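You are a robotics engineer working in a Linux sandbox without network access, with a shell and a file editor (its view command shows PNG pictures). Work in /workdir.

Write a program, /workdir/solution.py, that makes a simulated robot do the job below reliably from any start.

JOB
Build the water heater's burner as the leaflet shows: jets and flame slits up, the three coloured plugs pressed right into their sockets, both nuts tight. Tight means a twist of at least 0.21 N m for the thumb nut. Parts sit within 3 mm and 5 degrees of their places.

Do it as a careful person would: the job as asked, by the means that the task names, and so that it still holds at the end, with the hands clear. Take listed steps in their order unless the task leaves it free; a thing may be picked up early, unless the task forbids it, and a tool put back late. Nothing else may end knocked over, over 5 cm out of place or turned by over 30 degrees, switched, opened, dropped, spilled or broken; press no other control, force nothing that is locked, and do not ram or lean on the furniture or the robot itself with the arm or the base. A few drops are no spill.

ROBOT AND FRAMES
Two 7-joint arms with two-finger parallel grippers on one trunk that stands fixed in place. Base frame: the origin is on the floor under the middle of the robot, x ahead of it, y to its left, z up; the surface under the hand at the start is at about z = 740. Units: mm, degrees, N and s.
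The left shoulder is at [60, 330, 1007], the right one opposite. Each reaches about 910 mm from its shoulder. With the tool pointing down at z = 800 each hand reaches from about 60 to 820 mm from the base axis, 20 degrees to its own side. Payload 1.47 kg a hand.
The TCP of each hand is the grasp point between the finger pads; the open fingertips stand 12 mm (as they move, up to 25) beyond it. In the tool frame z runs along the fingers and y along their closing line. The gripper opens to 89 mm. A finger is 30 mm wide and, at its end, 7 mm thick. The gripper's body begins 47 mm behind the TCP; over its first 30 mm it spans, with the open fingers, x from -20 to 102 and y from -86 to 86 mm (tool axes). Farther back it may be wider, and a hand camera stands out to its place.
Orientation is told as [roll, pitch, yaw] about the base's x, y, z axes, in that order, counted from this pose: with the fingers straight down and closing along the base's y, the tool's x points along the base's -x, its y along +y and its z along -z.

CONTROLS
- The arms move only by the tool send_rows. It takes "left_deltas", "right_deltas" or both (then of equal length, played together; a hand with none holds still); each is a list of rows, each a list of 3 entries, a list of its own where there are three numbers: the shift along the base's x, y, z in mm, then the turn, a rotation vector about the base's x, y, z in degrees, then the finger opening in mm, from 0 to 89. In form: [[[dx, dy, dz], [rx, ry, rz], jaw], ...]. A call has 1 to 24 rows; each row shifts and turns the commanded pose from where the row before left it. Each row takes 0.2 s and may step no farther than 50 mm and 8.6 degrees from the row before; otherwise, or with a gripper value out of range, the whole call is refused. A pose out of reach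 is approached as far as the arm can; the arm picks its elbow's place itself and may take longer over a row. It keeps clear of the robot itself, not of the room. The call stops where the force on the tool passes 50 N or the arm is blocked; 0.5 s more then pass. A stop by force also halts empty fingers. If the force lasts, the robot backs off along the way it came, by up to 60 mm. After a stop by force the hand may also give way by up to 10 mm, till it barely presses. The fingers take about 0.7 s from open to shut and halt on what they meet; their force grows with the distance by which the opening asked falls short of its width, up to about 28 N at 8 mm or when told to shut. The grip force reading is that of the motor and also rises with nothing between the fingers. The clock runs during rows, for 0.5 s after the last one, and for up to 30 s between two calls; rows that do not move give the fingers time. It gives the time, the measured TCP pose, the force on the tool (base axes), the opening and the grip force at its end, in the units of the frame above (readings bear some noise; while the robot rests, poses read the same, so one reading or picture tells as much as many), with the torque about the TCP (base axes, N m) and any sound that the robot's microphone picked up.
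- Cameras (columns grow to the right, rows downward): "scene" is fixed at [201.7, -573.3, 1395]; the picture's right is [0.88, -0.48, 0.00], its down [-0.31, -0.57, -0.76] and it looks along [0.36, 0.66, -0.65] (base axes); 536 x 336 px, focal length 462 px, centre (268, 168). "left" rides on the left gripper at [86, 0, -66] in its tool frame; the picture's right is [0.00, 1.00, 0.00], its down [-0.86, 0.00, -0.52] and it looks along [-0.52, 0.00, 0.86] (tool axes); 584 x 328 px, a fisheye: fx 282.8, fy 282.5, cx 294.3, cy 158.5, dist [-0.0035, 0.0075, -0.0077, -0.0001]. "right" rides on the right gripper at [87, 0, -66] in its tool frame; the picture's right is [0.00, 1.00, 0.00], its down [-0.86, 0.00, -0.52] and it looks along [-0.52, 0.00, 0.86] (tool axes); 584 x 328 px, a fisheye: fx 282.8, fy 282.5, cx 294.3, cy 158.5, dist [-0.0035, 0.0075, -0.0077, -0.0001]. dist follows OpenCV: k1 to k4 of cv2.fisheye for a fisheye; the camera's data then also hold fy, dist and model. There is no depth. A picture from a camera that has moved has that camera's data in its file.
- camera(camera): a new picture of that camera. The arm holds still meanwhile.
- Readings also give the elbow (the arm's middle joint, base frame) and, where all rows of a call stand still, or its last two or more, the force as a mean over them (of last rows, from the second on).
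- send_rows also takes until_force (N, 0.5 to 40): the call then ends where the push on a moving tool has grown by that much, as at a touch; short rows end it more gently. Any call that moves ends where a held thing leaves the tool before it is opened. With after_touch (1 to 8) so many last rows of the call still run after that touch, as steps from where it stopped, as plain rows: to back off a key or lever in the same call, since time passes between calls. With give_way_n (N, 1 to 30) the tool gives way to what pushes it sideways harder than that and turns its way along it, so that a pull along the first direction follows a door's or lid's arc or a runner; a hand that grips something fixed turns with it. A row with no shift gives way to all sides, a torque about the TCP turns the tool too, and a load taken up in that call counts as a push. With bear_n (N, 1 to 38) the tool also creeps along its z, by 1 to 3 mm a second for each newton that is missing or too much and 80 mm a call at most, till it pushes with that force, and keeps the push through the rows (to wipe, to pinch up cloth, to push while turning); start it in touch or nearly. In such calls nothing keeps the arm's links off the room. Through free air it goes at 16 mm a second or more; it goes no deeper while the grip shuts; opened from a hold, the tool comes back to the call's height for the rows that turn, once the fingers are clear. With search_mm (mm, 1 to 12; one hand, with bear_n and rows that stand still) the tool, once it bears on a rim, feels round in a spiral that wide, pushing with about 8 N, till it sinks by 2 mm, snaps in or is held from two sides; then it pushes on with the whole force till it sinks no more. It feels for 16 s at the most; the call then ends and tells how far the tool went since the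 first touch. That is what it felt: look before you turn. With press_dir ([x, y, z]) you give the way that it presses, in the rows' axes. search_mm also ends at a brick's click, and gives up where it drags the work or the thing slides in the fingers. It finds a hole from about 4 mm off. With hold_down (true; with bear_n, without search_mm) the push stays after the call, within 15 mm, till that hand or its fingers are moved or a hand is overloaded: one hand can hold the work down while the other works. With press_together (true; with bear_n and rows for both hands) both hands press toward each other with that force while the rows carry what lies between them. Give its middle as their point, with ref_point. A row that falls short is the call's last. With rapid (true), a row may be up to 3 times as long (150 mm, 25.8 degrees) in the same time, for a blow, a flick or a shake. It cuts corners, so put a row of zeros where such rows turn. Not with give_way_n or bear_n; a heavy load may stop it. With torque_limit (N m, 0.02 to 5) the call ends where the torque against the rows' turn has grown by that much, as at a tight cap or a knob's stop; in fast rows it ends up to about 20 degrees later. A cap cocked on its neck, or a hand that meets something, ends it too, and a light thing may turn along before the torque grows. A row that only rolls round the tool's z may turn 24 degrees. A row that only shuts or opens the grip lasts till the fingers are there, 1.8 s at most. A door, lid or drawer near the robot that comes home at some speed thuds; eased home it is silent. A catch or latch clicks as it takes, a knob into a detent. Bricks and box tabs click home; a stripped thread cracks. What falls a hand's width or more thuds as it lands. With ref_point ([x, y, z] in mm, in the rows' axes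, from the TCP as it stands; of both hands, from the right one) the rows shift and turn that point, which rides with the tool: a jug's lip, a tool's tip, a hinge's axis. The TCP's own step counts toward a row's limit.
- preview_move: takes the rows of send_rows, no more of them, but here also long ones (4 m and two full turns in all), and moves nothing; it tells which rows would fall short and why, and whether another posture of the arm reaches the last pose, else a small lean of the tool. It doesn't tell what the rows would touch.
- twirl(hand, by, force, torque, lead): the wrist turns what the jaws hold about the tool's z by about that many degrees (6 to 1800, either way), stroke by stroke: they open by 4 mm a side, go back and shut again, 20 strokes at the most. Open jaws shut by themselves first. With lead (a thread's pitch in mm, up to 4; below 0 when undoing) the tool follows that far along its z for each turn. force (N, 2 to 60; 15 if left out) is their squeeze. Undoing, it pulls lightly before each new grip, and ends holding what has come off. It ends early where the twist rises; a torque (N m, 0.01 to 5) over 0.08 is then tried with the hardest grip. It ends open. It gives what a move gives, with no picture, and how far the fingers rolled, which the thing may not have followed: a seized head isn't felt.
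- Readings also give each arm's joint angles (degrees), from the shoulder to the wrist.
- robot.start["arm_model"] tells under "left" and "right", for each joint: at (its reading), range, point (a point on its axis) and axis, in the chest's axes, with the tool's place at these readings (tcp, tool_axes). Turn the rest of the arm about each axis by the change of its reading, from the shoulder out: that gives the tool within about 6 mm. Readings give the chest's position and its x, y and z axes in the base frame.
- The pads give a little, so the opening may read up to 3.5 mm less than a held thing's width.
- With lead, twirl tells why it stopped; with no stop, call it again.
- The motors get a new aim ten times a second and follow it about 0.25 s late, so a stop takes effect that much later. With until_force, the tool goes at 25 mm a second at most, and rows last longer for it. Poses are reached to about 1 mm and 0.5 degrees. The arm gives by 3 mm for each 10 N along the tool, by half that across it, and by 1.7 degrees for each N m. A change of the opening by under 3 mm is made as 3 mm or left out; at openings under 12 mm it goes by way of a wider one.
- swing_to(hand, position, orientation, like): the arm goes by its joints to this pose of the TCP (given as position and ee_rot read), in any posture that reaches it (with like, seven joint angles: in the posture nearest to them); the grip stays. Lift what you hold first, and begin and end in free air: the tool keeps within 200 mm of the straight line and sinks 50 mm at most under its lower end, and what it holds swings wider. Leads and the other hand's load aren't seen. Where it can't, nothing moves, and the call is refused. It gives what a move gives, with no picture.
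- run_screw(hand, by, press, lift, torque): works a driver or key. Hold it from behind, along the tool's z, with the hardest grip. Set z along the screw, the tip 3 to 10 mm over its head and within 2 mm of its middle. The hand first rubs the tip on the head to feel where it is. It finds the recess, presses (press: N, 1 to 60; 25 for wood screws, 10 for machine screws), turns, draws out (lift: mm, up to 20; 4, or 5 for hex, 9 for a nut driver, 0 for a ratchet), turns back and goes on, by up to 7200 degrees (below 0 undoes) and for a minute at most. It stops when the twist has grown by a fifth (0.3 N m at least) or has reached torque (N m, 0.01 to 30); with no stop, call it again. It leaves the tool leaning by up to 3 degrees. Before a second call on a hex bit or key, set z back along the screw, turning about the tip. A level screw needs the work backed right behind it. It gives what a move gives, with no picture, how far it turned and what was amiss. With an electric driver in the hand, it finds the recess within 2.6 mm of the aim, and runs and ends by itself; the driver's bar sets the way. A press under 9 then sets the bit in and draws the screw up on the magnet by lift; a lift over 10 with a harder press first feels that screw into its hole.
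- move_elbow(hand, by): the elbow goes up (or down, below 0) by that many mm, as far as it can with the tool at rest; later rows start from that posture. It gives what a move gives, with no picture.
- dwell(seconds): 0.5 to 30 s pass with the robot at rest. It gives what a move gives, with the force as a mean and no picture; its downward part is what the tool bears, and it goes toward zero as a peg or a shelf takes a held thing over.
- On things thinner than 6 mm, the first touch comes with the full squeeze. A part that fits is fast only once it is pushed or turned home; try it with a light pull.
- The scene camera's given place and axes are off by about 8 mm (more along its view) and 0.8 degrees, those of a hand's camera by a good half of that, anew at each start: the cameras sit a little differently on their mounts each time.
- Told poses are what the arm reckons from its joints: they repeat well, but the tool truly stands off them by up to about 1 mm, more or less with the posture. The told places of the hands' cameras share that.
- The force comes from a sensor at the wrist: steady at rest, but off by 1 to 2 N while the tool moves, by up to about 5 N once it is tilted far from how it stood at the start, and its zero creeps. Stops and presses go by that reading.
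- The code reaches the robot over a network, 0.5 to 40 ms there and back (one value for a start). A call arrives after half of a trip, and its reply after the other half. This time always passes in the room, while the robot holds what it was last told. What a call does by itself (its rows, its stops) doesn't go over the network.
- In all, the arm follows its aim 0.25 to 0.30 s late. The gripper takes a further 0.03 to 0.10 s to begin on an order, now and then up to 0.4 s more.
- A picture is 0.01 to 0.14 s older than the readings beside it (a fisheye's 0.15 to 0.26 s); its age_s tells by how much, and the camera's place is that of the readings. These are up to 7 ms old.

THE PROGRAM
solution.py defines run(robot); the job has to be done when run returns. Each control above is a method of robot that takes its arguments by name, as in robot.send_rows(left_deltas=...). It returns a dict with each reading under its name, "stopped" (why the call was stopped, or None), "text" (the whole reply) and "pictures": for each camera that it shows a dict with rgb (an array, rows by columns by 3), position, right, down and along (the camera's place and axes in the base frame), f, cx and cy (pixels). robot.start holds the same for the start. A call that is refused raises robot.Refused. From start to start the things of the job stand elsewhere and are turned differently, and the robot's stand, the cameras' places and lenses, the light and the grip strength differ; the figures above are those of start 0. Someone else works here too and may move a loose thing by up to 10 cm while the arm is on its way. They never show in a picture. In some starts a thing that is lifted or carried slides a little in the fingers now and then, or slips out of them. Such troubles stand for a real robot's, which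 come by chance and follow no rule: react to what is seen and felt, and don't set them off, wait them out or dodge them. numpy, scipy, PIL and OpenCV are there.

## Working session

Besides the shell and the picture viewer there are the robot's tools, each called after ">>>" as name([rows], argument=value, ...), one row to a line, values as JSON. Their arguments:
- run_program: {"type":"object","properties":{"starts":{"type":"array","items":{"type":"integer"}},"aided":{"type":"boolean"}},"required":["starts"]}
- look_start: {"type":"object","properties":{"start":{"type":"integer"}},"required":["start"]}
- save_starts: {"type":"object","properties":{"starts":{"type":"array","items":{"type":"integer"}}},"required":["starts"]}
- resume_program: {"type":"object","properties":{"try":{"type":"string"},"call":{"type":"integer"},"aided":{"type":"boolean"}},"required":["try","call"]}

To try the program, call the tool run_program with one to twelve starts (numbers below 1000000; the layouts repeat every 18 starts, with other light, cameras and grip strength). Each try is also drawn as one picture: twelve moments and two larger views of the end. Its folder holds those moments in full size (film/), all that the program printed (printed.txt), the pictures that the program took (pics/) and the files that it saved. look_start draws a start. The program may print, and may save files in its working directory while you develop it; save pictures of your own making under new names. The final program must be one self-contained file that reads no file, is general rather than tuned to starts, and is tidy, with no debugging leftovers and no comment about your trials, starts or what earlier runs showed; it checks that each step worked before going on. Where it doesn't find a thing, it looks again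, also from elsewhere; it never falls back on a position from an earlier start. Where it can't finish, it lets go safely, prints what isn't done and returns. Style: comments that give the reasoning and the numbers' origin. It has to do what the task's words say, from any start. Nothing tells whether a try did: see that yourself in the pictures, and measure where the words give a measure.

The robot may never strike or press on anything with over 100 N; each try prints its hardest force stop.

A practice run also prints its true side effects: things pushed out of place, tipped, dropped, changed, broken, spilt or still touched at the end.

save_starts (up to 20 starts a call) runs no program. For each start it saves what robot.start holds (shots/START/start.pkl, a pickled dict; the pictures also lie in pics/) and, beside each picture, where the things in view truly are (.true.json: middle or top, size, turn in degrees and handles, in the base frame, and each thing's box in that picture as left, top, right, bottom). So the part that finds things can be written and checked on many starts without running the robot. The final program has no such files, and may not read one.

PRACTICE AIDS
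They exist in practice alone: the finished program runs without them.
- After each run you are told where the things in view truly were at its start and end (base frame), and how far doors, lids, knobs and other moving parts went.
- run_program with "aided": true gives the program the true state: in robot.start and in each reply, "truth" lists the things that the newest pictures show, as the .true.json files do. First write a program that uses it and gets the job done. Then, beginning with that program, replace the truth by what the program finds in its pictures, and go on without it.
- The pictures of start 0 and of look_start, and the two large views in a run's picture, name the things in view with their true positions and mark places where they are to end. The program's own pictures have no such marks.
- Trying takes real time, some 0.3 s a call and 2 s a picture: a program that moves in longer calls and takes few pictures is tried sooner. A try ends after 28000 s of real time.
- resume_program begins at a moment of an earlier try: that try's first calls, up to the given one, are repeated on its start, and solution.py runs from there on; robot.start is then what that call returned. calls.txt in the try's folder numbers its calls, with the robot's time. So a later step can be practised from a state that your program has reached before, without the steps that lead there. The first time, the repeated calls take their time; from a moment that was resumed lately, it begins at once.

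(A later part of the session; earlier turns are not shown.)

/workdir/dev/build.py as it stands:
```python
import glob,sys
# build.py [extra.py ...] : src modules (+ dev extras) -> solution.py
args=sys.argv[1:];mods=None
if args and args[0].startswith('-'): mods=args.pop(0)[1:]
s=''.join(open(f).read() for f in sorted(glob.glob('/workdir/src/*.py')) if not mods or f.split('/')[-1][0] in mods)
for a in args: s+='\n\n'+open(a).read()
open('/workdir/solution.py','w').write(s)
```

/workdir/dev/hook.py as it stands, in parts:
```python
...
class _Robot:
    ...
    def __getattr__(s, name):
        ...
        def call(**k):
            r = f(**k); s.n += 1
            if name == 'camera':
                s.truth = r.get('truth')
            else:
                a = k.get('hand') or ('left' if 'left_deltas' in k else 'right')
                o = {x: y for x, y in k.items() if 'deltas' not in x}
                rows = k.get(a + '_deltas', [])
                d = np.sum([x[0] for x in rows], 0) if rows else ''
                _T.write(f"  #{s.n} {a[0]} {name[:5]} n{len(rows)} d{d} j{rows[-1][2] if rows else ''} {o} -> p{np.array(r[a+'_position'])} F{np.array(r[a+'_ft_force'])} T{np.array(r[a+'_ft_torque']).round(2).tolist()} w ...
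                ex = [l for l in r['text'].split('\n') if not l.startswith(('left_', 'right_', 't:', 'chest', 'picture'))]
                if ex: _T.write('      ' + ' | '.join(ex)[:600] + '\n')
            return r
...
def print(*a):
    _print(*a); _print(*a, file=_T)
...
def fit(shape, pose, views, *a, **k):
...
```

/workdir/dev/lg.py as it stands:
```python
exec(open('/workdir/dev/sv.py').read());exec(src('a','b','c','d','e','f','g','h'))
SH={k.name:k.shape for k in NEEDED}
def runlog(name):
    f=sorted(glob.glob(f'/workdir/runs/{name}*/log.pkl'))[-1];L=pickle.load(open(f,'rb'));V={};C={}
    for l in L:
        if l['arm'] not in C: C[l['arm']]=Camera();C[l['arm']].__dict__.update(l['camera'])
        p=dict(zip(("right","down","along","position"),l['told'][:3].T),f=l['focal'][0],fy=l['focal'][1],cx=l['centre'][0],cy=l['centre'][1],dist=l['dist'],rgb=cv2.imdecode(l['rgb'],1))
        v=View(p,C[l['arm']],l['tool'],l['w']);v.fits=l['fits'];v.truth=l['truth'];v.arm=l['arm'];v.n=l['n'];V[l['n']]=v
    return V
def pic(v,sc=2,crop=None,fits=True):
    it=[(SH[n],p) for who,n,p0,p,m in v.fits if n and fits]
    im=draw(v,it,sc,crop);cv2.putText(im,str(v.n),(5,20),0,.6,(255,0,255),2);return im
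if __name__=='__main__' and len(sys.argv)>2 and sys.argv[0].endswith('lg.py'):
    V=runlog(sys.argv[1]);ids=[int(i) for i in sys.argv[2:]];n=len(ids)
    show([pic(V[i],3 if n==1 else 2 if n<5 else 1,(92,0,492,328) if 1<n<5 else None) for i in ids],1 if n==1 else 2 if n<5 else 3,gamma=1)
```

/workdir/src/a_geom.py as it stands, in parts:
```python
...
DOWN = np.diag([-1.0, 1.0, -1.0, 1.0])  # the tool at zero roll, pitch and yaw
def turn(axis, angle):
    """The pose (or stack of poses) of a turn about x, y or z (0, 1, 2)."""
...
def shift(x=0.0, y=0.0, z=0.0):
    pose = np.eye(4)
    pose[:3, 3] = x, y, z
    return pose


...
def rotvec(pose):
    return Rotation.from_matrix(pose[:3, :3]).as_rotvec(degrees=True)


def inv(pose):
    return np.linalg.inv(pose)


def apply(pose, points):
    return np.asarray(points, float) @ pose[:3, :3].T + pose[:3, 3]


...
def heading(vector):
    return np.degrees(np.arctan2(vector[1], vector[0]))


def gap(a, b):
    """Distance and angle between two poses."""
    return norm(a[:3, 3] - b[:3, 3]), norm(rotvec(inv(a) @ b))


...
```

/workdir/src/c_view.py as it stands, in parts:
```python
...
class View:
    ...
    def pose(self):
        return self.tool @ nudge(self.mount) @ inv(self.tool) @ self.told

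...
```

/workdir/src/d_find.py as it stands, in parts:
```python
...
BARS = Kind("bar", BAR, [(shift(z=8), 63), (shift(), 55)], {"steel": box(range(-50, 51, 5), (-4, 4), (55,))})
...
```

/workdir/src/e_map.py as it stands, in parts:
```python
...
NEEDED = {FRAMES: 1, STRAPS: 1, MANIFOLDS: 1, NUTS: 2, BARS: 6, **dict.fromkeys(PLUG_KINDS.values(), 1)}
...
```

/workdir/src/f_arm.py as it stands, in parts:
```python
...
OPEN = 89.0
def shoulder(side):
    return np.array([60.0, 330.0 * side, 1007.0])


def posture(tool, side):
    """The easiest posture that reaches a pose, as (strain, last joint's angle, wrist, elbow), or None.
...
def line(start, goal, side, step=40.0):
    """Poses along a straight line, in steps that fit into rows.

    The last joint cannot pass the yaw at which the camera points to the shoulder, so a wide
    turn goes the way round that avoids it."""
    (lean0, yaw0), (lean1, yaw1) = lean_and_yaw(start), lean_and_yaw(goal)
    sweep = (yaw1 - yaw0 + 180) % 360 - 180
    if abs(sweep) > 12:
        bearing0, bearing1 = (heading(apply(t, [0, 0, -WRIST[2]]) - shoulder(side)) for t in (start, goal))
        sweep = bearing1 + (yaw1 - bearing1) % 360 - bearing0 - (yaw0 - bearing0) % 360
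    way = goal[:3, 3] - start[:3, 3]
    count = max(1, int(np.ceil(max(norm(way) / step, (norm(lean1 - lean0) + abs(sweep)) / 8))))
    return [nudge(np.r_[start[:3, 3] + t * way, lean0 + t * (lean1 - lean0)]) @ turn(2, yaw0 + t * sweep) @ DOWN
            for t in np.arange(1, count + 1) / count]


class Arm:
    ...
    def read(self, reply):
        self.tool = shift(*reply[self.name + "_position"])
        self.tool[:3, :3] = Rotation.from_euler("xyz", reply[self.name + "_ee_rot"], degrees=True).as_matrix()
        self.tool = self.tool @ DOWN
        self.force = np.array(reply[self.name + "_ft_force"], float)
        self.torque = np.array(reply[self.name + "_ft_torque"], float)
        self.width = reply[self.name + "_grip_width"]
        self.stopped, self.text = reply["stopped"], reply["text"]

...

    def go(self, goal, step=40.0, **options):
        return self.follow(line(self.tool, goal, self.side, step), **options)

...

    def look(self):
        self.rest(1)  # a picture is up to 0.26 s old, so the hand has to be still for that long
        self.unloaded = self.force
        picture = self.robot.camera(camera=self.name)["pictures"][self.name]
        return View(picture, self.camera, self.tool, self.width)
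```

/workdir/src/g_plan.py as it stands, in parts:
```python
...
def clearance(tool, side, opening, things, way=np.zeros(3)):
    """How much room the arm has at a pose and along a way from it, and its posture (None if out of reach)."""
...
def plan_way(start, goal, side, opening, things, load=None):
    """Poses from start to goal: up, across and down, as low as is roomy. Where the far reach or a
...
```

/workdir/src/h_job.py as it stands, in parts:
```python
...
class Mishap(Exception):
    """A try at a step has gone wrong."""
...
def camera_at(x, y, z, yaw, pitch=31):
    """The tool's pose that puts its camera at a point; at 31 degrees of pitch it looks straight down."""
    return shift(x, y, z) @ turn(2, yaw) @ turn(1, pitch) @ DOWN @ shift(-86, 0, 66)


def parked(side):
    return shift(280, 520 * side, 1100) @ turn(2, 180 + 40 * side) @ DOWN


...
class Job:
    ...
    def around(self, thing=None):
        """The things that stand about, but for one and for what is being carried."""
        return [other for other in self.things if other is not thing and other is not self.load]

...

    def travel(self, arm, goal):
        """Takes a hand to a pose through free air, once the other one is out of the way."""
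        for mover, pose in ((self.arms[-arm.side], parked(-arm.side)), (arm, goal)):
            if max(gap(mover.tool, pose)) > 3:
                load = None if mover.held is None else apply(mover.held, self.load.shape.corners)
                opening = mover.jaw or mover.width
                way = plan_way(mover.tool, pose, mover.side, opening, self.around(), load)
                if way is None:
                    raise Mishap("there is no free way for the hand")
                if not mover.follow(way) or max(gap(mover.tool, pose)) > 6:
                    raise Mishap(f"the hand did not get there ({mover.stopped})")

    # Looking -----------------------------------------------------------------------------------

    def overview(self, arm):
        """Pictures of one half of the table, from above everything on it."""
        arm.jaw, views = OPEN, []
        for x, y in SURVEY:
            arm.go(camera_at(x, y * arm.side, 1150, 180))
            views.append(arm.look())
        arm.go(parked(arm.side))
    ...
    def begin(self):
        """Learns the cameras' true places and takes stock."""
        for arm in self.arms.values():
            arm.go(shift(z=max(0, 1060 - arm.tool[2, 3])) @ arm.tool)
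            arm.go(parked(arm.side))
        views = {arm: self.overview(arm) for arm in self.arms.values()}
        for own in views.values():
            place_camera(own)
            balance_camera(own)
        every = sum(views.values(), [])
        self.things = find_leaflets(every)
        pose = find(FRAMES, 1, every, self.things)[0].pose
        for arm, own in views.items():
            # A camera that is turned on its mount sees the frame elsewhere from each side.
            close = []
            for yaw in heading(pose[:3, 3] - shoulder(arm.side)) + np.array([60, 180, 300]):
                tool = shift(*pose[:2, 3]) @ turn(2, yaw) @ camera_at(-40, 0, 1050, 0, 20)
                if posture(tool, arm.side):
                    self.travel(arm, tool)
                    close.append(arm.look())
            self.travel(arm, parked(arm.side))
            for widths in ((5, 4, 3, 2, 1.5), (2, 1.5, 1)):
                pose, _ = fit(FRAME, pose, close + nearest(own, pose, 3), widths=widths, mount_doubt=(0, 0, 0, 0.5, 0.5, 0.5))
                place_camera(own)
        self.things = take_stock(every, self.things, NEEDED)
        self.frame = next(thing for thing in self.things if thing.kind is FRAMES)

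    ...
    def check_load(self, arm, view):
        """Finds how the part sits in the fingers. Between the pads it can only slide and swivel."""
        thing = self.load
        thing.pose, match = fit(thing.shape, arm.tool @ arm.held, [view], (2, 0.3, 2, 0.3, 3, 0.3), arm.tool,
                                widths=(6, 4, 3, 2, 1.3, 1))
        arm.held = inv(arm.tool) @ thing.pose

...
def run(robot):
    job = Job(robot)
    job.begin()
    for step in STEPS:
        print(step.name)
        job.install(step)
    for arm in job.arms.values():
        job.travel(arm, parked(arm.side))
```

```bash
cd /workdir && python3 - <<'E'
p='/workdir/src/f_arm.py';s=open(p).read()
old=s[s.index("        self.stopped, self.text ="):s.index("    def go(self")]
new='''        self.joints = np.array(reply[self.name + "_joint angles"], float)
        self.text = reply["text"]
        self.stopped = reply["stopped"] or ("out of reach" if "out of reach" in self.text else None)

    def follow(self, poses, **options):
        """Sends rows through the poses. They count from the measured pose, so no error adds up."""
        for first in range(0, len(poses), 24):
            batch = poses[first:first + 24]
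            rows = [[(b[:3, 3] - a[:3, 3]).tolist(), rotvec(b @ inv(a)).tolist(), float(self.jaw)]
                    for a, b in zip([self.tool] + batch, batch)]
            self.read(self.robot.send_rows(**{self.name + "_deltas": rows}, **options))
            if self.stopped:
                break
        return not self.stopped

'''
s=s.replace(old,new).replace("abs(sweep)) / 8)","abs(sweep)) / 7)")
s=s.replace('''    def look(self):''','''    def unwind(self):
        """Move by move the shoulder's first and third joints wind against each other, toward their ends.
        This brings a parked arm back to its plain posture."""
        angles = Rotation.from_matrix((self.tool @ DOWN)[:3, :3]).as_euler("xyz", degrees=True)
        self.read(self.robot.swing_to(hand=self.name, position=self.tool[:3, 3].tolist(), orientation=angles.tolist(),
                                      like=[-35, -35, 0, 127, 0, 89, 0]))

    def look(self):''')
open(p,'w').write(s)
p='/workdir/src/h_job.py';s=open(p).read()
old=s[s.index("    def travel(self"):s.index("    # Looking")]
new='''    def move(self, arm, goal):
        """Takes a hand to a pose through free air; returns whether the arm could follow."""
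        if max(gap(arm.tool, goal)) < 3:
            return True
        load = None if arm.held is None else apply(arm.held, self.load.shape.corners)
        way = plan_way(arm.tool, goal, arm.side, arm.jaw or arm.width, self.around(), load)
        if way is None:
            raise Mishap("there is no free way for the hand")
        if not arm.follow(way) and arm.stopped != "out of reach":
            raise Mishap(f"the hand was stopped on its way ({arm.stopped})")
        return max(gap(arm.tool, goal)) < 6

    def park(self, arm):
        if not self.move(arm, parked(arm.side)):
            raise Mishap("the arm cannot be drawn back")
        if abs(arm.joints[2]) > 40:
            arm.unwind()

    def travel(self, arm, goal):
        """Takes a hand to its work, with the other one out of the way and no joint at its end."""
        self.park(self.arms[-arm.side])
        if arm.held is None and abs(arm.joints[2]) > 100:
            self.park(arm)
        if not self.move(arm, goal) or abs(arm.joints[[0, 2]]).max() > 168:
            self.park(arm)
            if not self.move(arm, goal):
                raise Mishap("the arm cannot reach its work")

'''
s=s.replace(old,new).replace("self.travel(arm, parked(arm.side))","self.park(arm)").replace("job.travel(arm, parked(arm.side))","job.park(arm)")
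s=s.replace("(2, 0.3, 2, 0.3, 3, 0.3)","(1, 0.2, 0.3, 0.2, 1, 0.2)")
s=s.replace('''            for yaw in heading(pose[:3, 3] - shoulder(arm.side)) + np.array([60, 180, 300]):
                tool = shift(*pose[:2, 3]) @ turn(2, yaw) @ camera_at(-40, 0, 1050, 0, 20)
                if posture(tool, arm.side):
                    self.travel(arm, tool)
                    close.append(arm.look())
''','''            for yaw in heading(pose[:3, 3] - shoulder(arm.side)) + np.array([60, 180, 300]):
                for share in np.arange(0, 0.5, 0.05):  # as nearly above it as the arm reaches
                    spot = pose[:3, 3] + share * (shoulder(arm.side) - pose[:3, 3])
                    tool = camera_at(*spot[:2], 1050, yaw, 20)
                    if posture(shift(z=30) @ tool, arm.side):
                        self.travel(arm, tool)
                        close.append(arm.look())
                        break
''')
open(p,'w').write(s)
p='/workdir/dev/hook.py';s=open(p).read()
s=s.replace("""'chest', 'picture'))]""","""'chest', 'picture')) and 'joints allow' not in l]""").replace(""" {r['stopped']}\\n")""",""" {r['stopped'] or ''}{' q%s' % np.array(r[a+'_joint angles']).astype(int) if len(rows) > 14 or not rows else ''}\\n")""")
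open(p,'w').write(s)
E
python3 dev/build.py dev/hook.py
```

```text
(no output)
```

>>> run_program(starts=[12], aided=true)

```text
start 12: the program ran to its end; ended at 349 s after 195 calls; force stops 1, the hardest at 50 N; side effects: bn sensor is still touched; picture: runs/017_start12/film.png
truly, at the start (base frame, mm): burner frame middle [555.0, 50.0, 794.0], turned -90.0 degrees; jet manifold middle [682.0, 54.0, 753.0], turned -89.0 degrees; burner bar middle [539.0, 297.0, 775.0], turned -101.0 degrees; burner bar middle [532.0, 263.0, 775.0], turned -101.0 degrees; burner bar middle [526.0, 230.0, 775.0], turned -101.0 degrees; burner bar middle [527.0, -116.0, 775.0], turned -96.0 degrees; burner bar middle [523.0, -150.0, 775.0], turned -96.0 degrees; burner bar middle [520.0, -184.0, 775.0], turned -96.0 degrees; clamp strap middle [739.0, 72.0, 756.0], turned -88.0 degrees; thumb nut middle [710.0, 290.0, 747.0], turned -73.0 degrees; thumb nut middle [637.0, 264.0, 747.0], turned 80.0 degrees; pilot nozzle middle [384.0, -27.0, 747.0], turned -46.0 degrees; spark plug middle [757.0, -92.0, 748.0], turned 159.0 degrees; flame probe middle [714.0, -210.0, 747.0], turned 31.0 degrees; slotted block middle [523.0, -150.0, 751.0], turned -96.0 degrees; filter housing middle [503.0, -300.0, 793.0], turned 90.0 degrees
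truly, at the end (base frame, mm): burner frame middle [557.0, 49.0, 794.0], turned -90.0 degrees; jet manifold middle [575.0, 49.0, 757.0], turned 90.0 degrees; burner bar middle [539.0, 297.0, 775.0], turned -101.0 degrees; burner bar middle [532.0, 263.0, 775.0], turned -101.0 degrees; burner bar middle [526.0, 230.0, 775.0], turned -101.0 degrees; burner bar middle [527.0, -116.0, 775.0], turned -96.0 degrees; burner bar middle [523.0, -150.0, 775.0], turned -96.0 degrees; burner bar middle [520.0, -184.0, 775.0], turned -96.0 degrees; clamp strap middle [739.0, 72.0, 756.0], turned -88.0 degrees; thumb nut middle [710.0, 290.0, 747.0], turned -73.0 degrees; thumb nut middle [637.0, 264.0, 747.0], turned 80.0 degrees; pilot nozzle middle [496.0, 49.0, 807.0], turned 172.0 degrees; spark plug middle [429.0, 64.0, 748.0], turned 151.0 degrees; flame probe middle [383.0, 117.0, 747.0], turned -150.0 degrees; slotted block middle [532.0, 263.0, 751.0], turned -101.0 degrees; vinegar bottle middle [448.0, 410.0, 793.0], turned -90.0 degrees
jet manifold
   height 6.5
white plug
   height 1.8
blue plug
   height 1.4
red plug
Traceback (most recent call last):
  File "solution.py", line 1273, in run
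    try: _run(_Robot(robot))
         ~~~~^^^^^^^^^^^^^^^
  File "solution.py", line 1221, in run
    job.install(step)
    ~~~~~~~~~~~^^^^^^
  File "solution.py", line 1209, in install
    self.pick(self.arms[side], thing, grasp)
    ~~~~~~~~~^^^^^^^^^^^^^^^^^^^^^^^^^^^^^^^
  File "solution.py", line 1137, in pick
    raise Mishap("the fingers met something on their way down")
<run_path>.Mishap: the fingers met something on their way down

real s 228
```

```bash
cd /workdir && cat > dev/tr.sh <<'E'
#!/bin/bash
# tr.sh RUN from to : compact trace
awk -v a="$2" -v b="${3:-99999}" '/^  #/{n=substr($1,2)+0} n>=a&&n<=b' /workdir/runs/$1*/trace.txt | grep -v ' n1 d\[0. 0. 0.\] j[0-9.]* {} ' | sed "s/send_ //; s/  */ /g; s/\[ /[/g; s/{} //; s/'//g; s/, press_dir: \[0, 0, -1\]//" | cut -c1-${4:-230}
E
chmod +x dev/tr.sh; dev/tr.sh 017 84
```

```text
 #84 r n24 d[-229. -394.7 110.2] j89.0 -> p[348.2 -403.3 1068. ] F[-0.1 0.6 -0.2] T[-0.08, -0.01, 0.01] w88.8 q[-117 57 135 125 -33 103 23]
 #85 r n7 d[-68.2 -116.7 32. ] j89.0 -> p[279.9 -519.5 1100.3] F[-0.2 0. -0.2] T[0.0, -0.04, 0.01] w88.8 
 #86 r swing n0 d j {hand: right, position: [279.9, -519.5, 1100.3], orientation: [-0.09999999999999377, 0.1000000000000065, 140.0], like: [-35, -35, 0, 127, 0, 89, 0]} -> p[280.7 -519.7 1100.5] F[-0.2 0. 0. ] T[-0.03, -0.03, 0.0]
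 fit begin frame v[77, 80, 83, 46, 43, 61] match 0.62 moved [0.8 -0.3 0. ] rot [0. 0. 0.1] at [574.1 50.1 740. ]
 fit begin frame v[77, 80, 83, 46, 43, 61] match 0.62 moved [-0. 0. 0.] rot [0. 0. -0.] at [574.1 50.1 740. ]
jet manifold
 #87 l n22 d[403.8 -477.4 -274. ] j26.0 -> p[682.1 43.6 826.9] F[0.1 0. -0.1] T[0.0, 0.0, 0.01] w25.6 q[5 49 22 73 -3 53 -66]
 fit pick manifold v[89] match 0.50 moved [-1.1 -0.8 0. ] rot [0. 0. -0.2] at [681.6 53.7 740. ]
 #90 l n1 d[-0.3 -2. -16. ] j26.0 -> p[681.7 41.2 811. ] F[-0.6 0.4 0.3] T[-0.05, -0.1, 0.02] w25.6 
 #91 l n12 d[0.1 0.6 -34.7] j26.0 {until_force: 5} -> p[682.2 42.6 776.3] F[-0.6 0.3 0.2] T[-0.04, -0.11, 0.03] w25.6 
 #93 l n2 d[0. 0. 0.] j0.0 -> p[682.2 42.6 776.4] F[-0.2 0.1 0.6] T[0.02, -0.12, -0.03] w18.0 
 #94 l n4 d[-0.4 -0.8 49.9] j0.0 -> p[681.3 42. 825.6] F[-0.2 0. -1.4] T[-0.02, -0.05, 0.01] w18.0 
 fit check_load manifold v[96] match 0.44 moved [-0. 0.3 0.3] rot [-0. -1.6 0.1] at [681.4 54.3 790.1]
 #97 l n24 d[-80.4 14.3 66.7] j0.0 -> p[600.7 55.7 894.3] F[0.4 0.3 -1.3] T[-0.02, 0.05, 0.01] w18.0 q[36 33 -8 82 -2 68 73]
 #98 l n8 d[-27.4 5.8 13.4] j0.0 -> p[574. 61.9 907.7] F[0.6 -0.1 -1.2] T[0.02, 0.09, 0.03] w18.0 
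 fit check_load manifold v[100] match 0.46 moved [0.2 -0.1 -0. ] rot [0. -0.5 -0.1] at [574. 50.4 871.6]
 fit check_frame frame v[100] match 0.67 moved [-0.4 -0.3 0. ] rot [0. 0. -0.] at [572.9 50.1 740. ]
 #101 l n7 d[-1.1 -0.8 -103.9] j0.0 -> p[572.6 61.5 804.5] F[0.3 0. -0.6] T[-0.02, 0.04, 0.02] w18.0 
 fit check_load manifold v[103] match 0.40 moved [-0.1 -0.6 0.2] rot [-0. -1.4 0.1] at [572.5 49.9 768.6]
 fit check_frame frame v[103] match 0.69 moved [0.3 -0.2 0. ] rot [0. 0. -0.] at [573.3 49.9 740. ]
 #104 l n1 d[0.8 -1.1 -8.6] j0.0 -> p[573. 60.2 795.2] F[0.3 -0.2 -1.1] T[0.03, 0.08, 0.01] w18.0 
 #105 l n12 d[0.2 0.2 -17.5] j0.0 {until_force: 4} -> p[573.6 60.1 786.2] F[0.5 0.1 -1.4] T[0.01, 0.08, 0.02] w18.0 stopped in row 9 (left hand): the force on the tool changed by as much as was asked; the commanded pose now lies o
 stopped in row 9 (left hand): the force on the tool changed by as much as was asked; the commanded pose now lies on the rows line, as far along as the tool got
 #106 l n10 d[0. 0. 0.] j0.0 {bear_n: 5} -> p[573.7 59.6 785.7] F[-1.9 1.4 3.6] T[-0.32, 0.17, 0.02] w18.0 
 #107 l n2 d[-0.4 0.3 0.9] j0.0 -> p[573.5 59.7 785.4] F[0.4 -1.3 1.8] T[-0.25, 0.08, 0.06] w18.0 
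 #108 l n2 d[0. -0.2 0.6] j0.0 -> p[572.8 60. 786.1] F[0.5 0.7 1.2] T[-0.22, 0.07, 0.02] w18.0 
 height 6.5
 #110 l n2 d[0. 0. 0.] j26.0 -> p[572.9 59.7 784.9] F[0.4 0. 0.4] T[-0.02, 0.06, 0.02] w26.4 
 #111 l n4 d[-0.1 0. 50. ] j26.0 -> p[571.9 60.1 834.5] F[0.5 -0.2 -0.1] T[0.04, 0.08, 0.02] w26.4 
white plug
 #112 l n23 d[179.2 -152.5 -15.6] j22.6 -> p[751.7 -93.4 818.5] F[0. 0.4 -0.6] T[-0.04, -0.05, -0.07] w22.4 q[47 63 -22 63 -39 22 79]
 fit pick white v[114] match 0.44 moved [-1.7 -0.1 0. ] rot [1. -0. -0.] at [770.7 -91.7 747.3]
 #115 l n1 d[-2.4 1.3 -15.2] j22.6 -> p[749. -92.4 804.1] F[0.4 0.5 -0.2] T[-0.06, 0.02, -0.09] w22.4 
 #116 l n12 d[0.4 0.2 -35.2] j22.6 {until_force: 5} -> p[749.1 -92.4 769.6] F[0.1 0.4 -0.4] T[-0.05, -0.04, -0.08] w22.4 
 #118 l n2 d[0. 0. 0.] j0.0 -> p[749. -92.4 769.5] F[0.1 0.5 -0.4] T[-0.05, -0.05, -0.09] w14.8 
 #119 l n4 d[0.4 0.2 49.4] j0.0 -> p[749.2 -91.9 818.4] F[0.6 0.5 0. ] T[-0.06, 0.05, -0.08] w14.8 
 fit check_load white v[121] match 0.38 moved [0.5 0.1 0.6] rot [-0. 0.4 -0. ] at [771.2 -91.8 796.9]
 #122 l n24 d[-251.4 155.7 87.8] j0.0 -> p[499.2 64.8 904.7] F[0.6 0. -0.4] T[0.03, 0.07, 0.05] w15.2 q[44 23 2 101 -37 77 -43]
 #123 l n1 d[-12.3 5.2 3.4] j0.0 -> p[486.7 69.4 909. ] F[0.9 -0.1 0.2] T[-0.01, 0.12, 0.08] w15.2 
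 fit check_load white v[125] match 0.32 moved [0. -0.4 -0.3] rot [0.1 0.1 -0.1] at [494. 88.9 886.9]
 fit check_frame frame v[125] match 0.65 moved [-0.1 -0. 0. ] rot [0. 0. -0.1] at [573.2 49.8 740. ]
 #126 l n5 d[0.1 1.1 -68.2] j0.0 -> p[486.4 70. 841.2] F[0.9 -0.1 -0.3] T[0.04, 0.1, 0.07] w15.2 
 fit check_load white v[128] match 0.34 moved [0.2 0.2 0.3] rot [0.1 -0.2 -0. ] at [493.7 89.5 819.4]
 fit check_frame frame v[128] match 0.61 moved [0.2 0.2 0. ] rot [0. 0. 0.] at [573.4 50. 740. ]
 #129 l n1 d[0.7 0.6 -8.6] j0.0 -> p[486.9 70.9 832.4] F[0.8 0.2 0.2] T[-0.03, 0.12, 0.07] w15.2 
 #130 l n3 d[-0.1 -0.4 0.2] j0.0 -> p[487.1 70.6 832.3] F[0.6 0. -0.2] T[0.02, 0.08, 0.05] w14.8 
 #131 l n14 d[-0.3 -0.1 -20.7] j0.0 {until_force: 4} -> p[487.2 70.6 829.7] F[0.9 0.2 0.5] T[-0.03, 0.15, 0.09] w14.8 stopped in row 5 (left hand): the force on the tool changed by as much as was asked; the commanded pose now lies
 stopped in row 5 (left hand): the force on the tool changed by as much as was asked; the commanded pose now lies on the rows line, as far along as the tool got
 #132 l n2 d[0. 0. 0.] j0.0 {bear_n: 10, search_mm: 4} -> p[480.9 62.7 815. ] F[0.1 -0.8 0.2] T[0.04, 0.07, 0.05] w14.8 stopped in row 2 (left hand): it sank and bears again, or is held from two sides; the commanded pose is now th
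 the left tool went since the first touch: [-6.3, -7.8, -14.5] | stopped in row 2 (left hand): it sank and bears again, or is held from two sides; the commanded pose is now the measured one
 #133 l n10 d[0. 0. 0.] j0.0 {bear_n: 34} -> p[481.2 61.9 814.3] F[-10.9 6.9 32.7] T[0.66, 0.05, 0.24] w14.8 
 #134 l n2 d[-2.4 1.4 6.6] j0.0 -> p[480.8 62.3 814.6] F[0. 0.9 17.1] T[0.41, 0.04, 0.13] w14.8 
 #135 l n2 d[-0.2 0.2 3.5] j0.0 -> p[480.8 62.6 814.9] F[3. -0.9 8.7] T[0.2, 0.02, 0.05] w14.8 
 #136 l n2 d[0.4 -0.2 1.8] j0.0 -> p[480.8 62.6 814.9] F[1.7 -1.3 7.1] T[0.16, 0.05, 0.07] w14.8 
 height 1.8
 #137 l n2 d[0.2 -0.3 1.5] j0.0 -> p[480.9 62.7 815. ] F[2.3 -0.9 3.5] T[0.08, 0.08, 0.07] w14.8 
 #138 l n2 d[0.3 -0.2 0.8] j0.0 -> p[480.3 63. 815. ] F[2.5 -0.8 2.2] T[0.04, 0.09, 0.07] w14.8 
 #139 l n2 d[0.3 -0.2 0.5] j0.0 -> p[480.2 63.2 815.1] F[2.8 -0.7 2.9] T[0.03, 0.1, 0.07] w14.8 
 #141 l n2 d[0. 0. 0.] j22.6 -> p[479. 64.6 813.8] F[-0.9 1.8 2.5] T[0.02, 0.11, 0.1] w22.4 
 #142 l n4 d[-0.2 0.1 50. ] j22.6 -> p[479.1 63.6 864.3] F[0.5 -0.3 -0.2] T[0.06, 0.06, 0.05] w22.8 
blue plug
 #143 l n24 d[-170.7 391.2 202. ] j22.6 -> p[309.3 454.5 1065.8] F[0.4 -0.3 0. ] T[0.05, 0.04, 0.0] w22.8 q[9 -47 -20 136 -20 86 14]
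 #144 l n4 d[-29.3 65.5 34.2] j22.6 -> p[279.6 520.2 1100. ] F[0.3 0.2 0.5] T[-0.02, 0.03, 0.0] w22.8 
 #145 r n24 d[82.9 379. -193.9] j22.6 -> p[364.6 -140.4 906.1] F[-0.5 0.3 -0.2] T[-0.03, -0.05, -0.01] w22.8 q[11 -6 4 136 30 68 -93]
 #146 r n8 d[23.1 110.3 -85.9] j22.6 -> p[387.7 -30.1 820.1] F[-0.3 0.3 -0.2] T[-0.03, 0.0, 0.0] w22.8 
 fit pick blue v[148] match 0.62 moved [0.2 -0.8 0. ] rot [-0.9 0. 0. ] at [374.9 -17. 747.3]
 #149 r n1 d[0.5 -0.3 -15. ] j22.6 -> p[388.3 -30.3 805.4] F[-0.5 0.5 -0.2] T[-0.05, -0.03, 0.01] w22.8 
 #150 r n12 d[-0.1 -0.5 -35.2] j22.6 {until_force: 5} -> p[388.3 -30.7 770.3] F[-0.7 0.4 -0.1] T[-0.05, -0.06, -0.02] w22.8 
 #152 r n2 d[0. 0. 0.] j0.0 -> p[388.3 -30.8 770.2] F[-0.5 0.3 0. ] T[-0.04, -0.05, -0.02] w14.8 
 #153 r n4 d[-0.1 0. 50. ] j0.0 -> p[388.2 -31. 820.5] F[-0.8 0.5 -0.4] T[-0.05, -0.07, -0.03] w14.8 
 fit check_load blue v[155] match 0.59 moved [0.1 0.1 0.1] rot [0. -0.4 0.1] at [375.1 -16.9 797.6]
 #156 r n19 d[83.8 84.8 85.3] j0.0 -> p[473.1 54.5 906.4] F[0.4 -0.3 0.5] T[0.03, 0.11, 0.03] w14.8 q[47 14 9 119 -72 49 -61]
 fit check_load blue v[158] match 0.52 moved [-0.5 -0.2 -0.8] rot [-0.1 0.6 -0.1] at [494.7 50.1 886.1]
 fit check_frame frame v[158] match 0.61 moved [2.6 -1.3 0. ] rot [0. 0. 0.2] at [575.9 48.8 740. ]
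 #159 r n5 d[2. -1.9 -67.5] j0.0 -> p[474.9 51.9 838.5] F[0.6 -0.1 0.7] T[0.03, 0.16, 0.0] w14.8 
 fit check_load blue v[161] match 0.54 moved [0.3 -0.1 0.3] rot [-0. -0.2 -0. ] at [496.9 47.9 818.8]
 fit check_frame frame v[161] match 0.38 moved [0.8 -0.1 0. ] rot [0. 0. -0.2] at [576.8 48.7 740. ]
 #162 r n1 d[0.9 1.1 -7.9] j0.0 -> p[475.8 53.7 830.9] F[0.4 -0.2 0.6] T[0.03, 0.13, 0.01] w14.8 
 #163 r n3 d[-0.3 -0.8 -0.4] j0.0 -> p[475.4 52.4 830.1] F[0.7 0.1 0.7] T[0.0, 0.17, -0.03] w14.8 
 #164 r n3 d[0.1 0.5 0.4] j0.0 -> p[475.8 52.9 830.3] F[0.6 -0.2 0.6] T[0.04, 0.14, 0.01] w14.8 
 #165 r n14 d[-0.3 -0. -20.8] j0.0 {until_force: 4} -> p[475.8 52.9 827.5] F[0.6 -0.1 0.6] T[0.03, 0.15, 0.01] w14.8 stopped in row 4 (right hand): the force on the tool changed by as much as was asked; the commanded pose now lies
 stopped in row 4 (right hand): the force on the tool changed by as much as was asked; the commanded pose now lies on the rows line, as far along as the tool got
 #166 r n2 d[0. 0. 0.] j0.0 {bear_n: 10, search_mm: 4} -> p[473.1 53.3 816.7] F[0.4 -0.2 1.8] T[0.04, 0.13, 0.04] w14.8 stopped in row 2 (right hand): it sank and bears again, or is held from two sides; the commanded pose is now t
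 the right tool went since the first touch: [-2.8, 0.3, -10.9] | stopped in row 2 (right hand): it sank and bears again, or is held from two sides; the commanded pose is now the measured one
 #167 r n10 d[0. 0. 0.] j0.0 {bear_n: 34} -> p[473.9 53.5 811.9] F[-1.1 -1.4 2. ] T[0.03, 0.18, 0.02] w14.8 stopped in row 4 (right hand): the force on the tool passed its limit at 50 N (the readings are from after the stop); the 
 heard: snap | stops so far: 1, the hardest at 50 N | stopped in row 4 (right hand): the force on the tool passed its limit at 50 N (the readings are from after the stop); the commanded pose is now the measured one
 height 1.4
 stops so far: 1, the hardest at 50 N
 #169 r n2 d[0. 0. 0.] j22.6 -> p[474.2 53.7 812.1] F[0.6 -0.1 0.8] T[0.02, 0.15, 0.0] w22.8 
 stops so far: 1, the hardest at 50 N
 #170 r n4 d[0. 0. 50.] j22.6 -> p[474.4 52.9 862.2] F[0.4 -0.3 0.7] T[0.03, 0.11, 0.03] w22.8 
 stops so far: 1, the hardest at 50 N
red plug
 #171 r n24 d[124.5 -205.8 -9.6] j22.6 -> p[598.8 -152.1 853.5] F[-0.1 0.5 -0.3] T[-0.09, -0.01, -0.02] w22.8 q[16 20 3 113 -11 37 -31]
 stops so far: 1, the hardest at 50 N
 #172 r n10 d[115.2 -58.5 -37. ] j22.6 -> p[714.3 -211.5 816.7] F[0.4 0.3 -0.3] T[-0.05, 0.05, 0.01] w22.8 
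 stops so far: 1, the hardest at 50 N
 stops so far: 1, the hardest at 50 N
 fit pick red v[174] match 0.55 moved [-2. -1. 0.] rot [-1.2 0. 0. ] at [700.7 -218.1 747.3]
 #175 r n1 d[-2.4 0.2 -14.9] j22.6 -> p[711.9 -211.3 801.9] F[-0.3 0.2 0.2] T[-0.04, -0.05, 0.01] w22.8 
 stops so far: 1, the hardest at 50 N
 #176 r n12 d[-0.1 -0. -35.4] j22.6 {until_force: 5} -> p[711.8 -211.4 765.8] F[-0.1 0.4 0.2] T[-0.07, -0.01, 0.0] w22.4 
 stops so far: 1, the hardest at 50 N
 stops so far: 1, the hardest at 50 N
 #178 r n2 d[0. 0. 0.] j0.0 -> p[712. -211.5 765.8] F[0.1 0.1 0.2] T[-0.03, 0.02, -0.01] w14.8 
 stops so far: 1, the hardest at 50 N
 #179 r n4 d[-0.2 0.2 50.7] j0.0 -> p[711.5 -211.2 816. ] F[-0.2 0.2 -0.3] T[-0.03, -0.03, 0.0] w14.8 
 stops so far: 1, the hardest at 50 N
 stops so far: 1, the hardest at 50 N
 fit check_load red v[181] match 0.54 moved [-0.2 -0.1 0.2] rot [-0. 0.5 0. ] at [700.5 -217.8 797.5]
 #182 r n19 d[-320.9 329.4 0.1] j0.0 -> p[390.9 117.9 816.3] F[0.1 -0.3 0.1] T[0.05, 0.02, 0.0] w14.8 q[33 29 22 106 -14 47 -56]
 stops so far: 1, the hardest at 50 N
 stops so far: 1, the hardest at 50 N
 fit check_load red v[184] match 0.59 moved [0.7 -0.6 0.1] rot [0.1 -0.1 -0.1] at [397.8 105.2 797.8]
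 #185 r n3 d[0.5 0.9 -42.3] j0.0 -> p[391.6 118.6 773.4] F[0.1 -0.2 0.1] T[0.02, 0.03, 0.0] w14.8 
 stops so far: 1, the hardest at 50 N
 #186 r n7 d[-0.6 -0.3 -10.1] j0.0 {until_force: 3} -> p[390.7 118.5 765.7] F[-0.2 0.3 0.4] T[-0.04, -0.04, 0.0] w14.8 stopped in row 7 (right hand): the force on the tool changed by as much as was asked; the commanded pose now li
 stops so far: 1, the hardest at 50 N | stopped in row 7 (right hand): the force on the tool changed by as much as was asked; the commanded pose now lies on the rows line, as far along as the tool got
 stops so far: 1, the hardest at 50 N
 #188 r n2 d[0. 0. 0.] j22.6 -> p[390.7 118.5 765.7] F[0. 0. 0.3] T[0.0, 0.0, 0.0] w22.4 
 stops so far: 1, the hardest at 50 N
 #189 r n4 d[-0.1 -0. 50. ] j22.6 -> p[390.3 118.8 815.4] F[-0.3 -0.3 -0.1] T[0.02, -0.03, 0.0] w22.4 
 stops so far: 1, the hardest at 50 N
 #190 r n24 d[-2.4 4.6 34.6] j22.6 -> p[388.9 123.8 850.4] F[0.5 -0.1 0.2] T[0.01, 0.08, -0.04] w22.4 q[68 40 -4 81 -25 80 79]
 stops so far: 1, the hardest at 50 N
 #191 r n11 d[-2.1 1.7 -31.5] j22.6 -> p[386.1 125. 818.7] F[0.3 -0.2 0. ] T[0.01, 0.03, -0.01] w22.4 
 stops so far: 1, the hardest at 50 N
 stops so far: 1, the hardest at 50 N
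 fit pick red v[193] match 0.29 moved [-2.5 -0. 0. ] rot [-1.4 -0. 0. ] at [395. 107. 747.3]
 #194 r n1 d[-2.6 0.3 -14.8] j22.6 -> p[384. 125.3 804.3] F[0.1 -0.3 0.2] T[0.04, 0.02, 0.02] w22.4 
 stops so far: 1, the hardest at 50 N
 #195 r n12 d[-0.1 -0.1 -35.4] j22.6 {until_force: 5} -> p[384.4 125.3 778.2] F[0.7 -0.3 0.4] T[0.07, 0.09, -0.05] w22.4 stopped in row 11 (right hand): the force on the tool changed by as much as was asked; the commanded pose now
 stops so far: 1, the hardest at 50 N | stopped in row 11 (right hand): the force on the tool changed by as much as was asked; the commanded pose now lies on the rows line, as far along as the tool got
Traceback (most recent call last):
 File "solution.py", line 1273, in run
 try: _run(_Robot(robot))
 ~~~~^^^^^^^^^^^^^^^
 File "solution.py", line 1221, in run
 job.install(step)
 ~~~~~~~~~~~^^^^^^
 File "solution.py", line 1209, in install
 self.pick(self.arms[side], thing, grasp)
 ~~~~~~~~~^^^^^^^^^^^^^^^^^^^^^^^^^^^^^^^
 File "solution.py", line 1137, in pick
 raise Mishap("the fingers met something on their way down")
<run_path>.Mishap: the fingers met something on their way down

real s 228
```

```bash
cd /workdir && python3 dev/lg.py 017 121 128 161 193
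```

```text
(no output)
```

View /tmp/b.png

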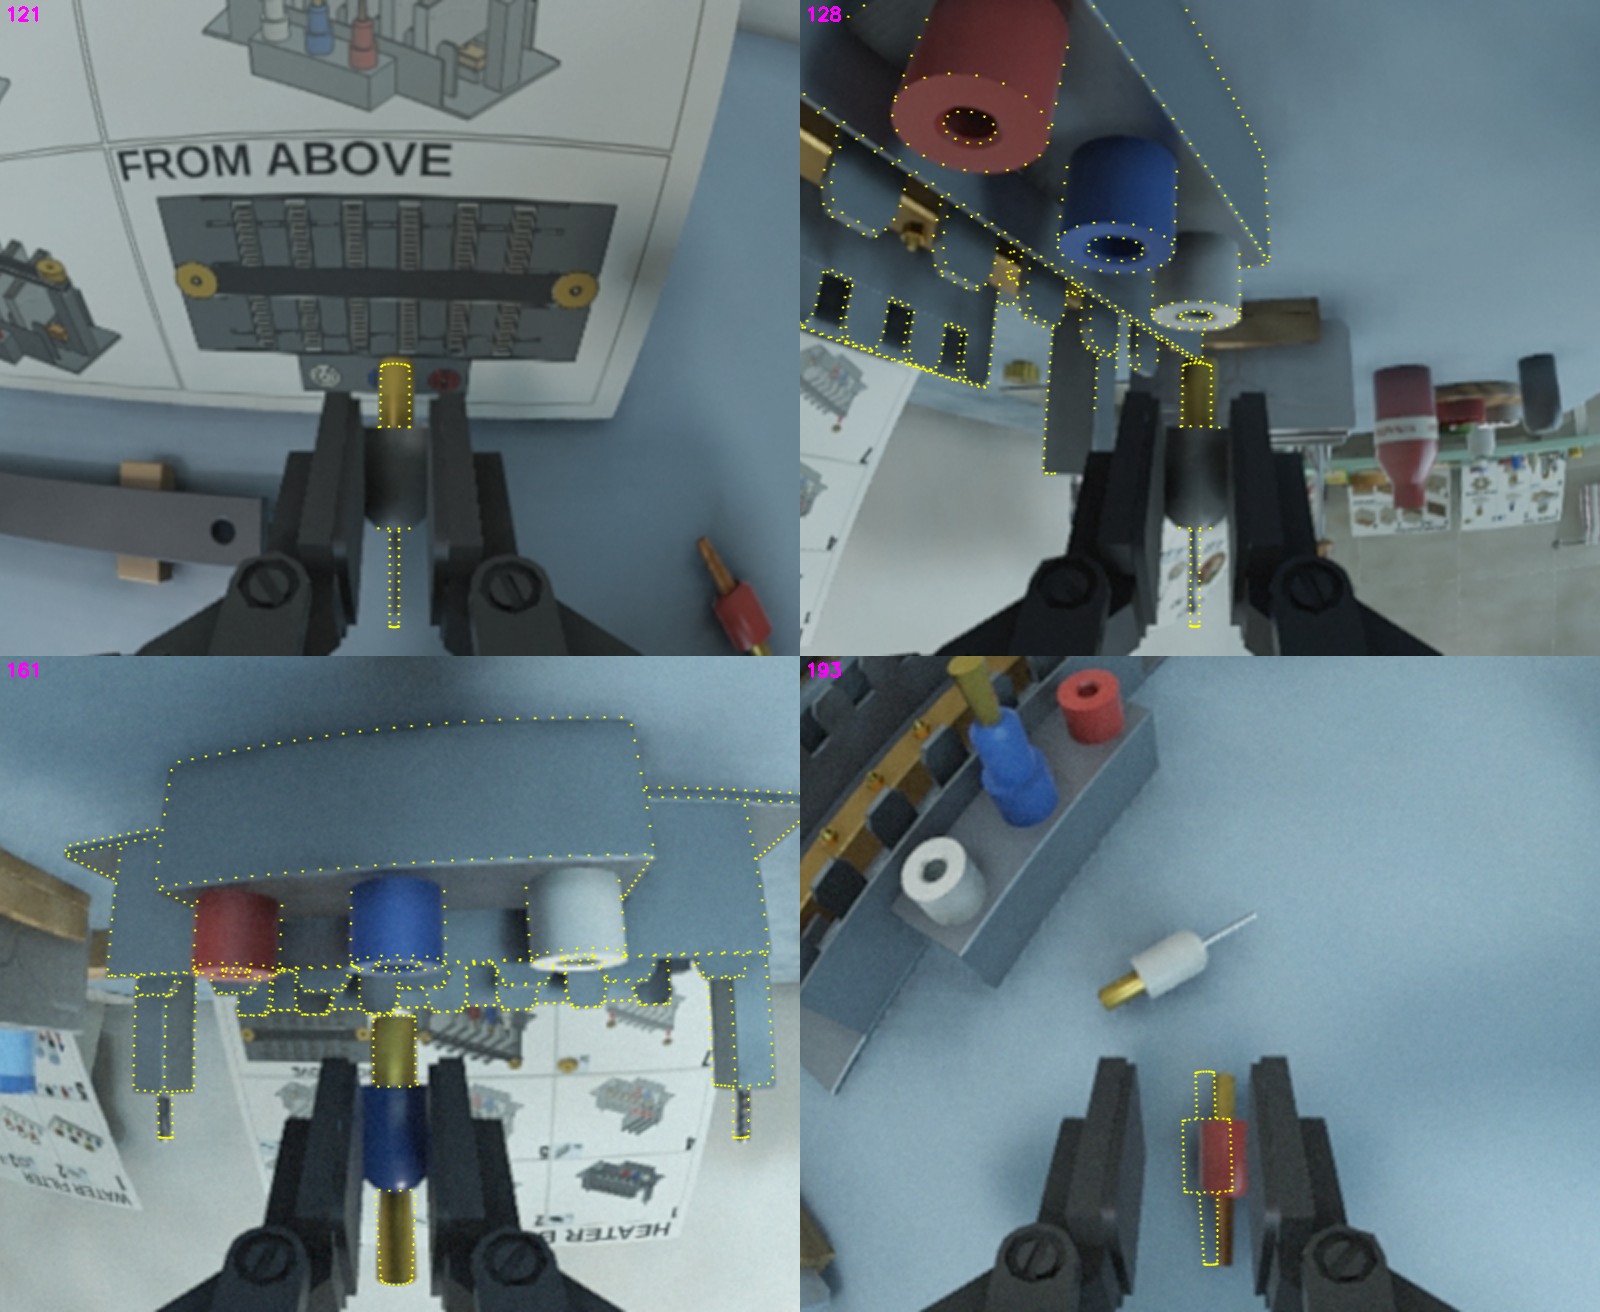

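```bash
cd /workdir && cat > dev/x_dims.py <<'E'
def run(robot):
    job=Job(robot);job.begin()
    parts=[t for t in job.things if t.kind in NEEDED]
    bars=[t for t in parts if t.kind is BARS]
    parts=[t for t in parts if t.kind is not BARS]+[max(bars,key=lambda t:t.pose[1,3]),min(bars,key=lambda t:t.pose[1,3])]
    for th in sorted(parts,key=lambda t:t.pose[1,3]):
        arm=job.arms[1 if th.pose[1,3]>0 else -1];arm.jaw=OPEN;V=[]
        c=apply(th.pose,th.shape.corners).mean(0)
        for yaw in heading(c-shoulder(arm.side))+np.array([50,115,180,245,310]):
            for d in (135,150,170,200,230):
                tool=shift(*c)@turn(2,yaw)@turn(1,-10)@DOWN@shift(*(-d*np.array([-.42,0,.91])))@shift(-86,0,66)
                if clearance(tool,arm.side,OPEN,job.things,np.array([0,0,30.]))[0]>8 and posture(shift(z=30)@tool,arm.side):
                    try: job.travel(arm,tool);V.append(arm.look())
                    except Mishap as e: print(e)
                    break
        if V: print(th.kind.name,len(V),fit(th.shape,th.pose,V,(2,2,0,0,0,2),widths=(5,3,2,1.3,1))[1])
E
sed -i "s/ and 'joints allow' not in l\]/ and 'joints allow' not in l and not l.startswith(('stops so far', 'stopped in'))]/; s/{r\['stopped'\] or ''}/{(r['stopped'] or '').split('hand): ')[-1][:75]}/" dev/hook.py
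python3 dev/build.py dev/x_dims.py dev/hook.py
```

```text
(no output)
```

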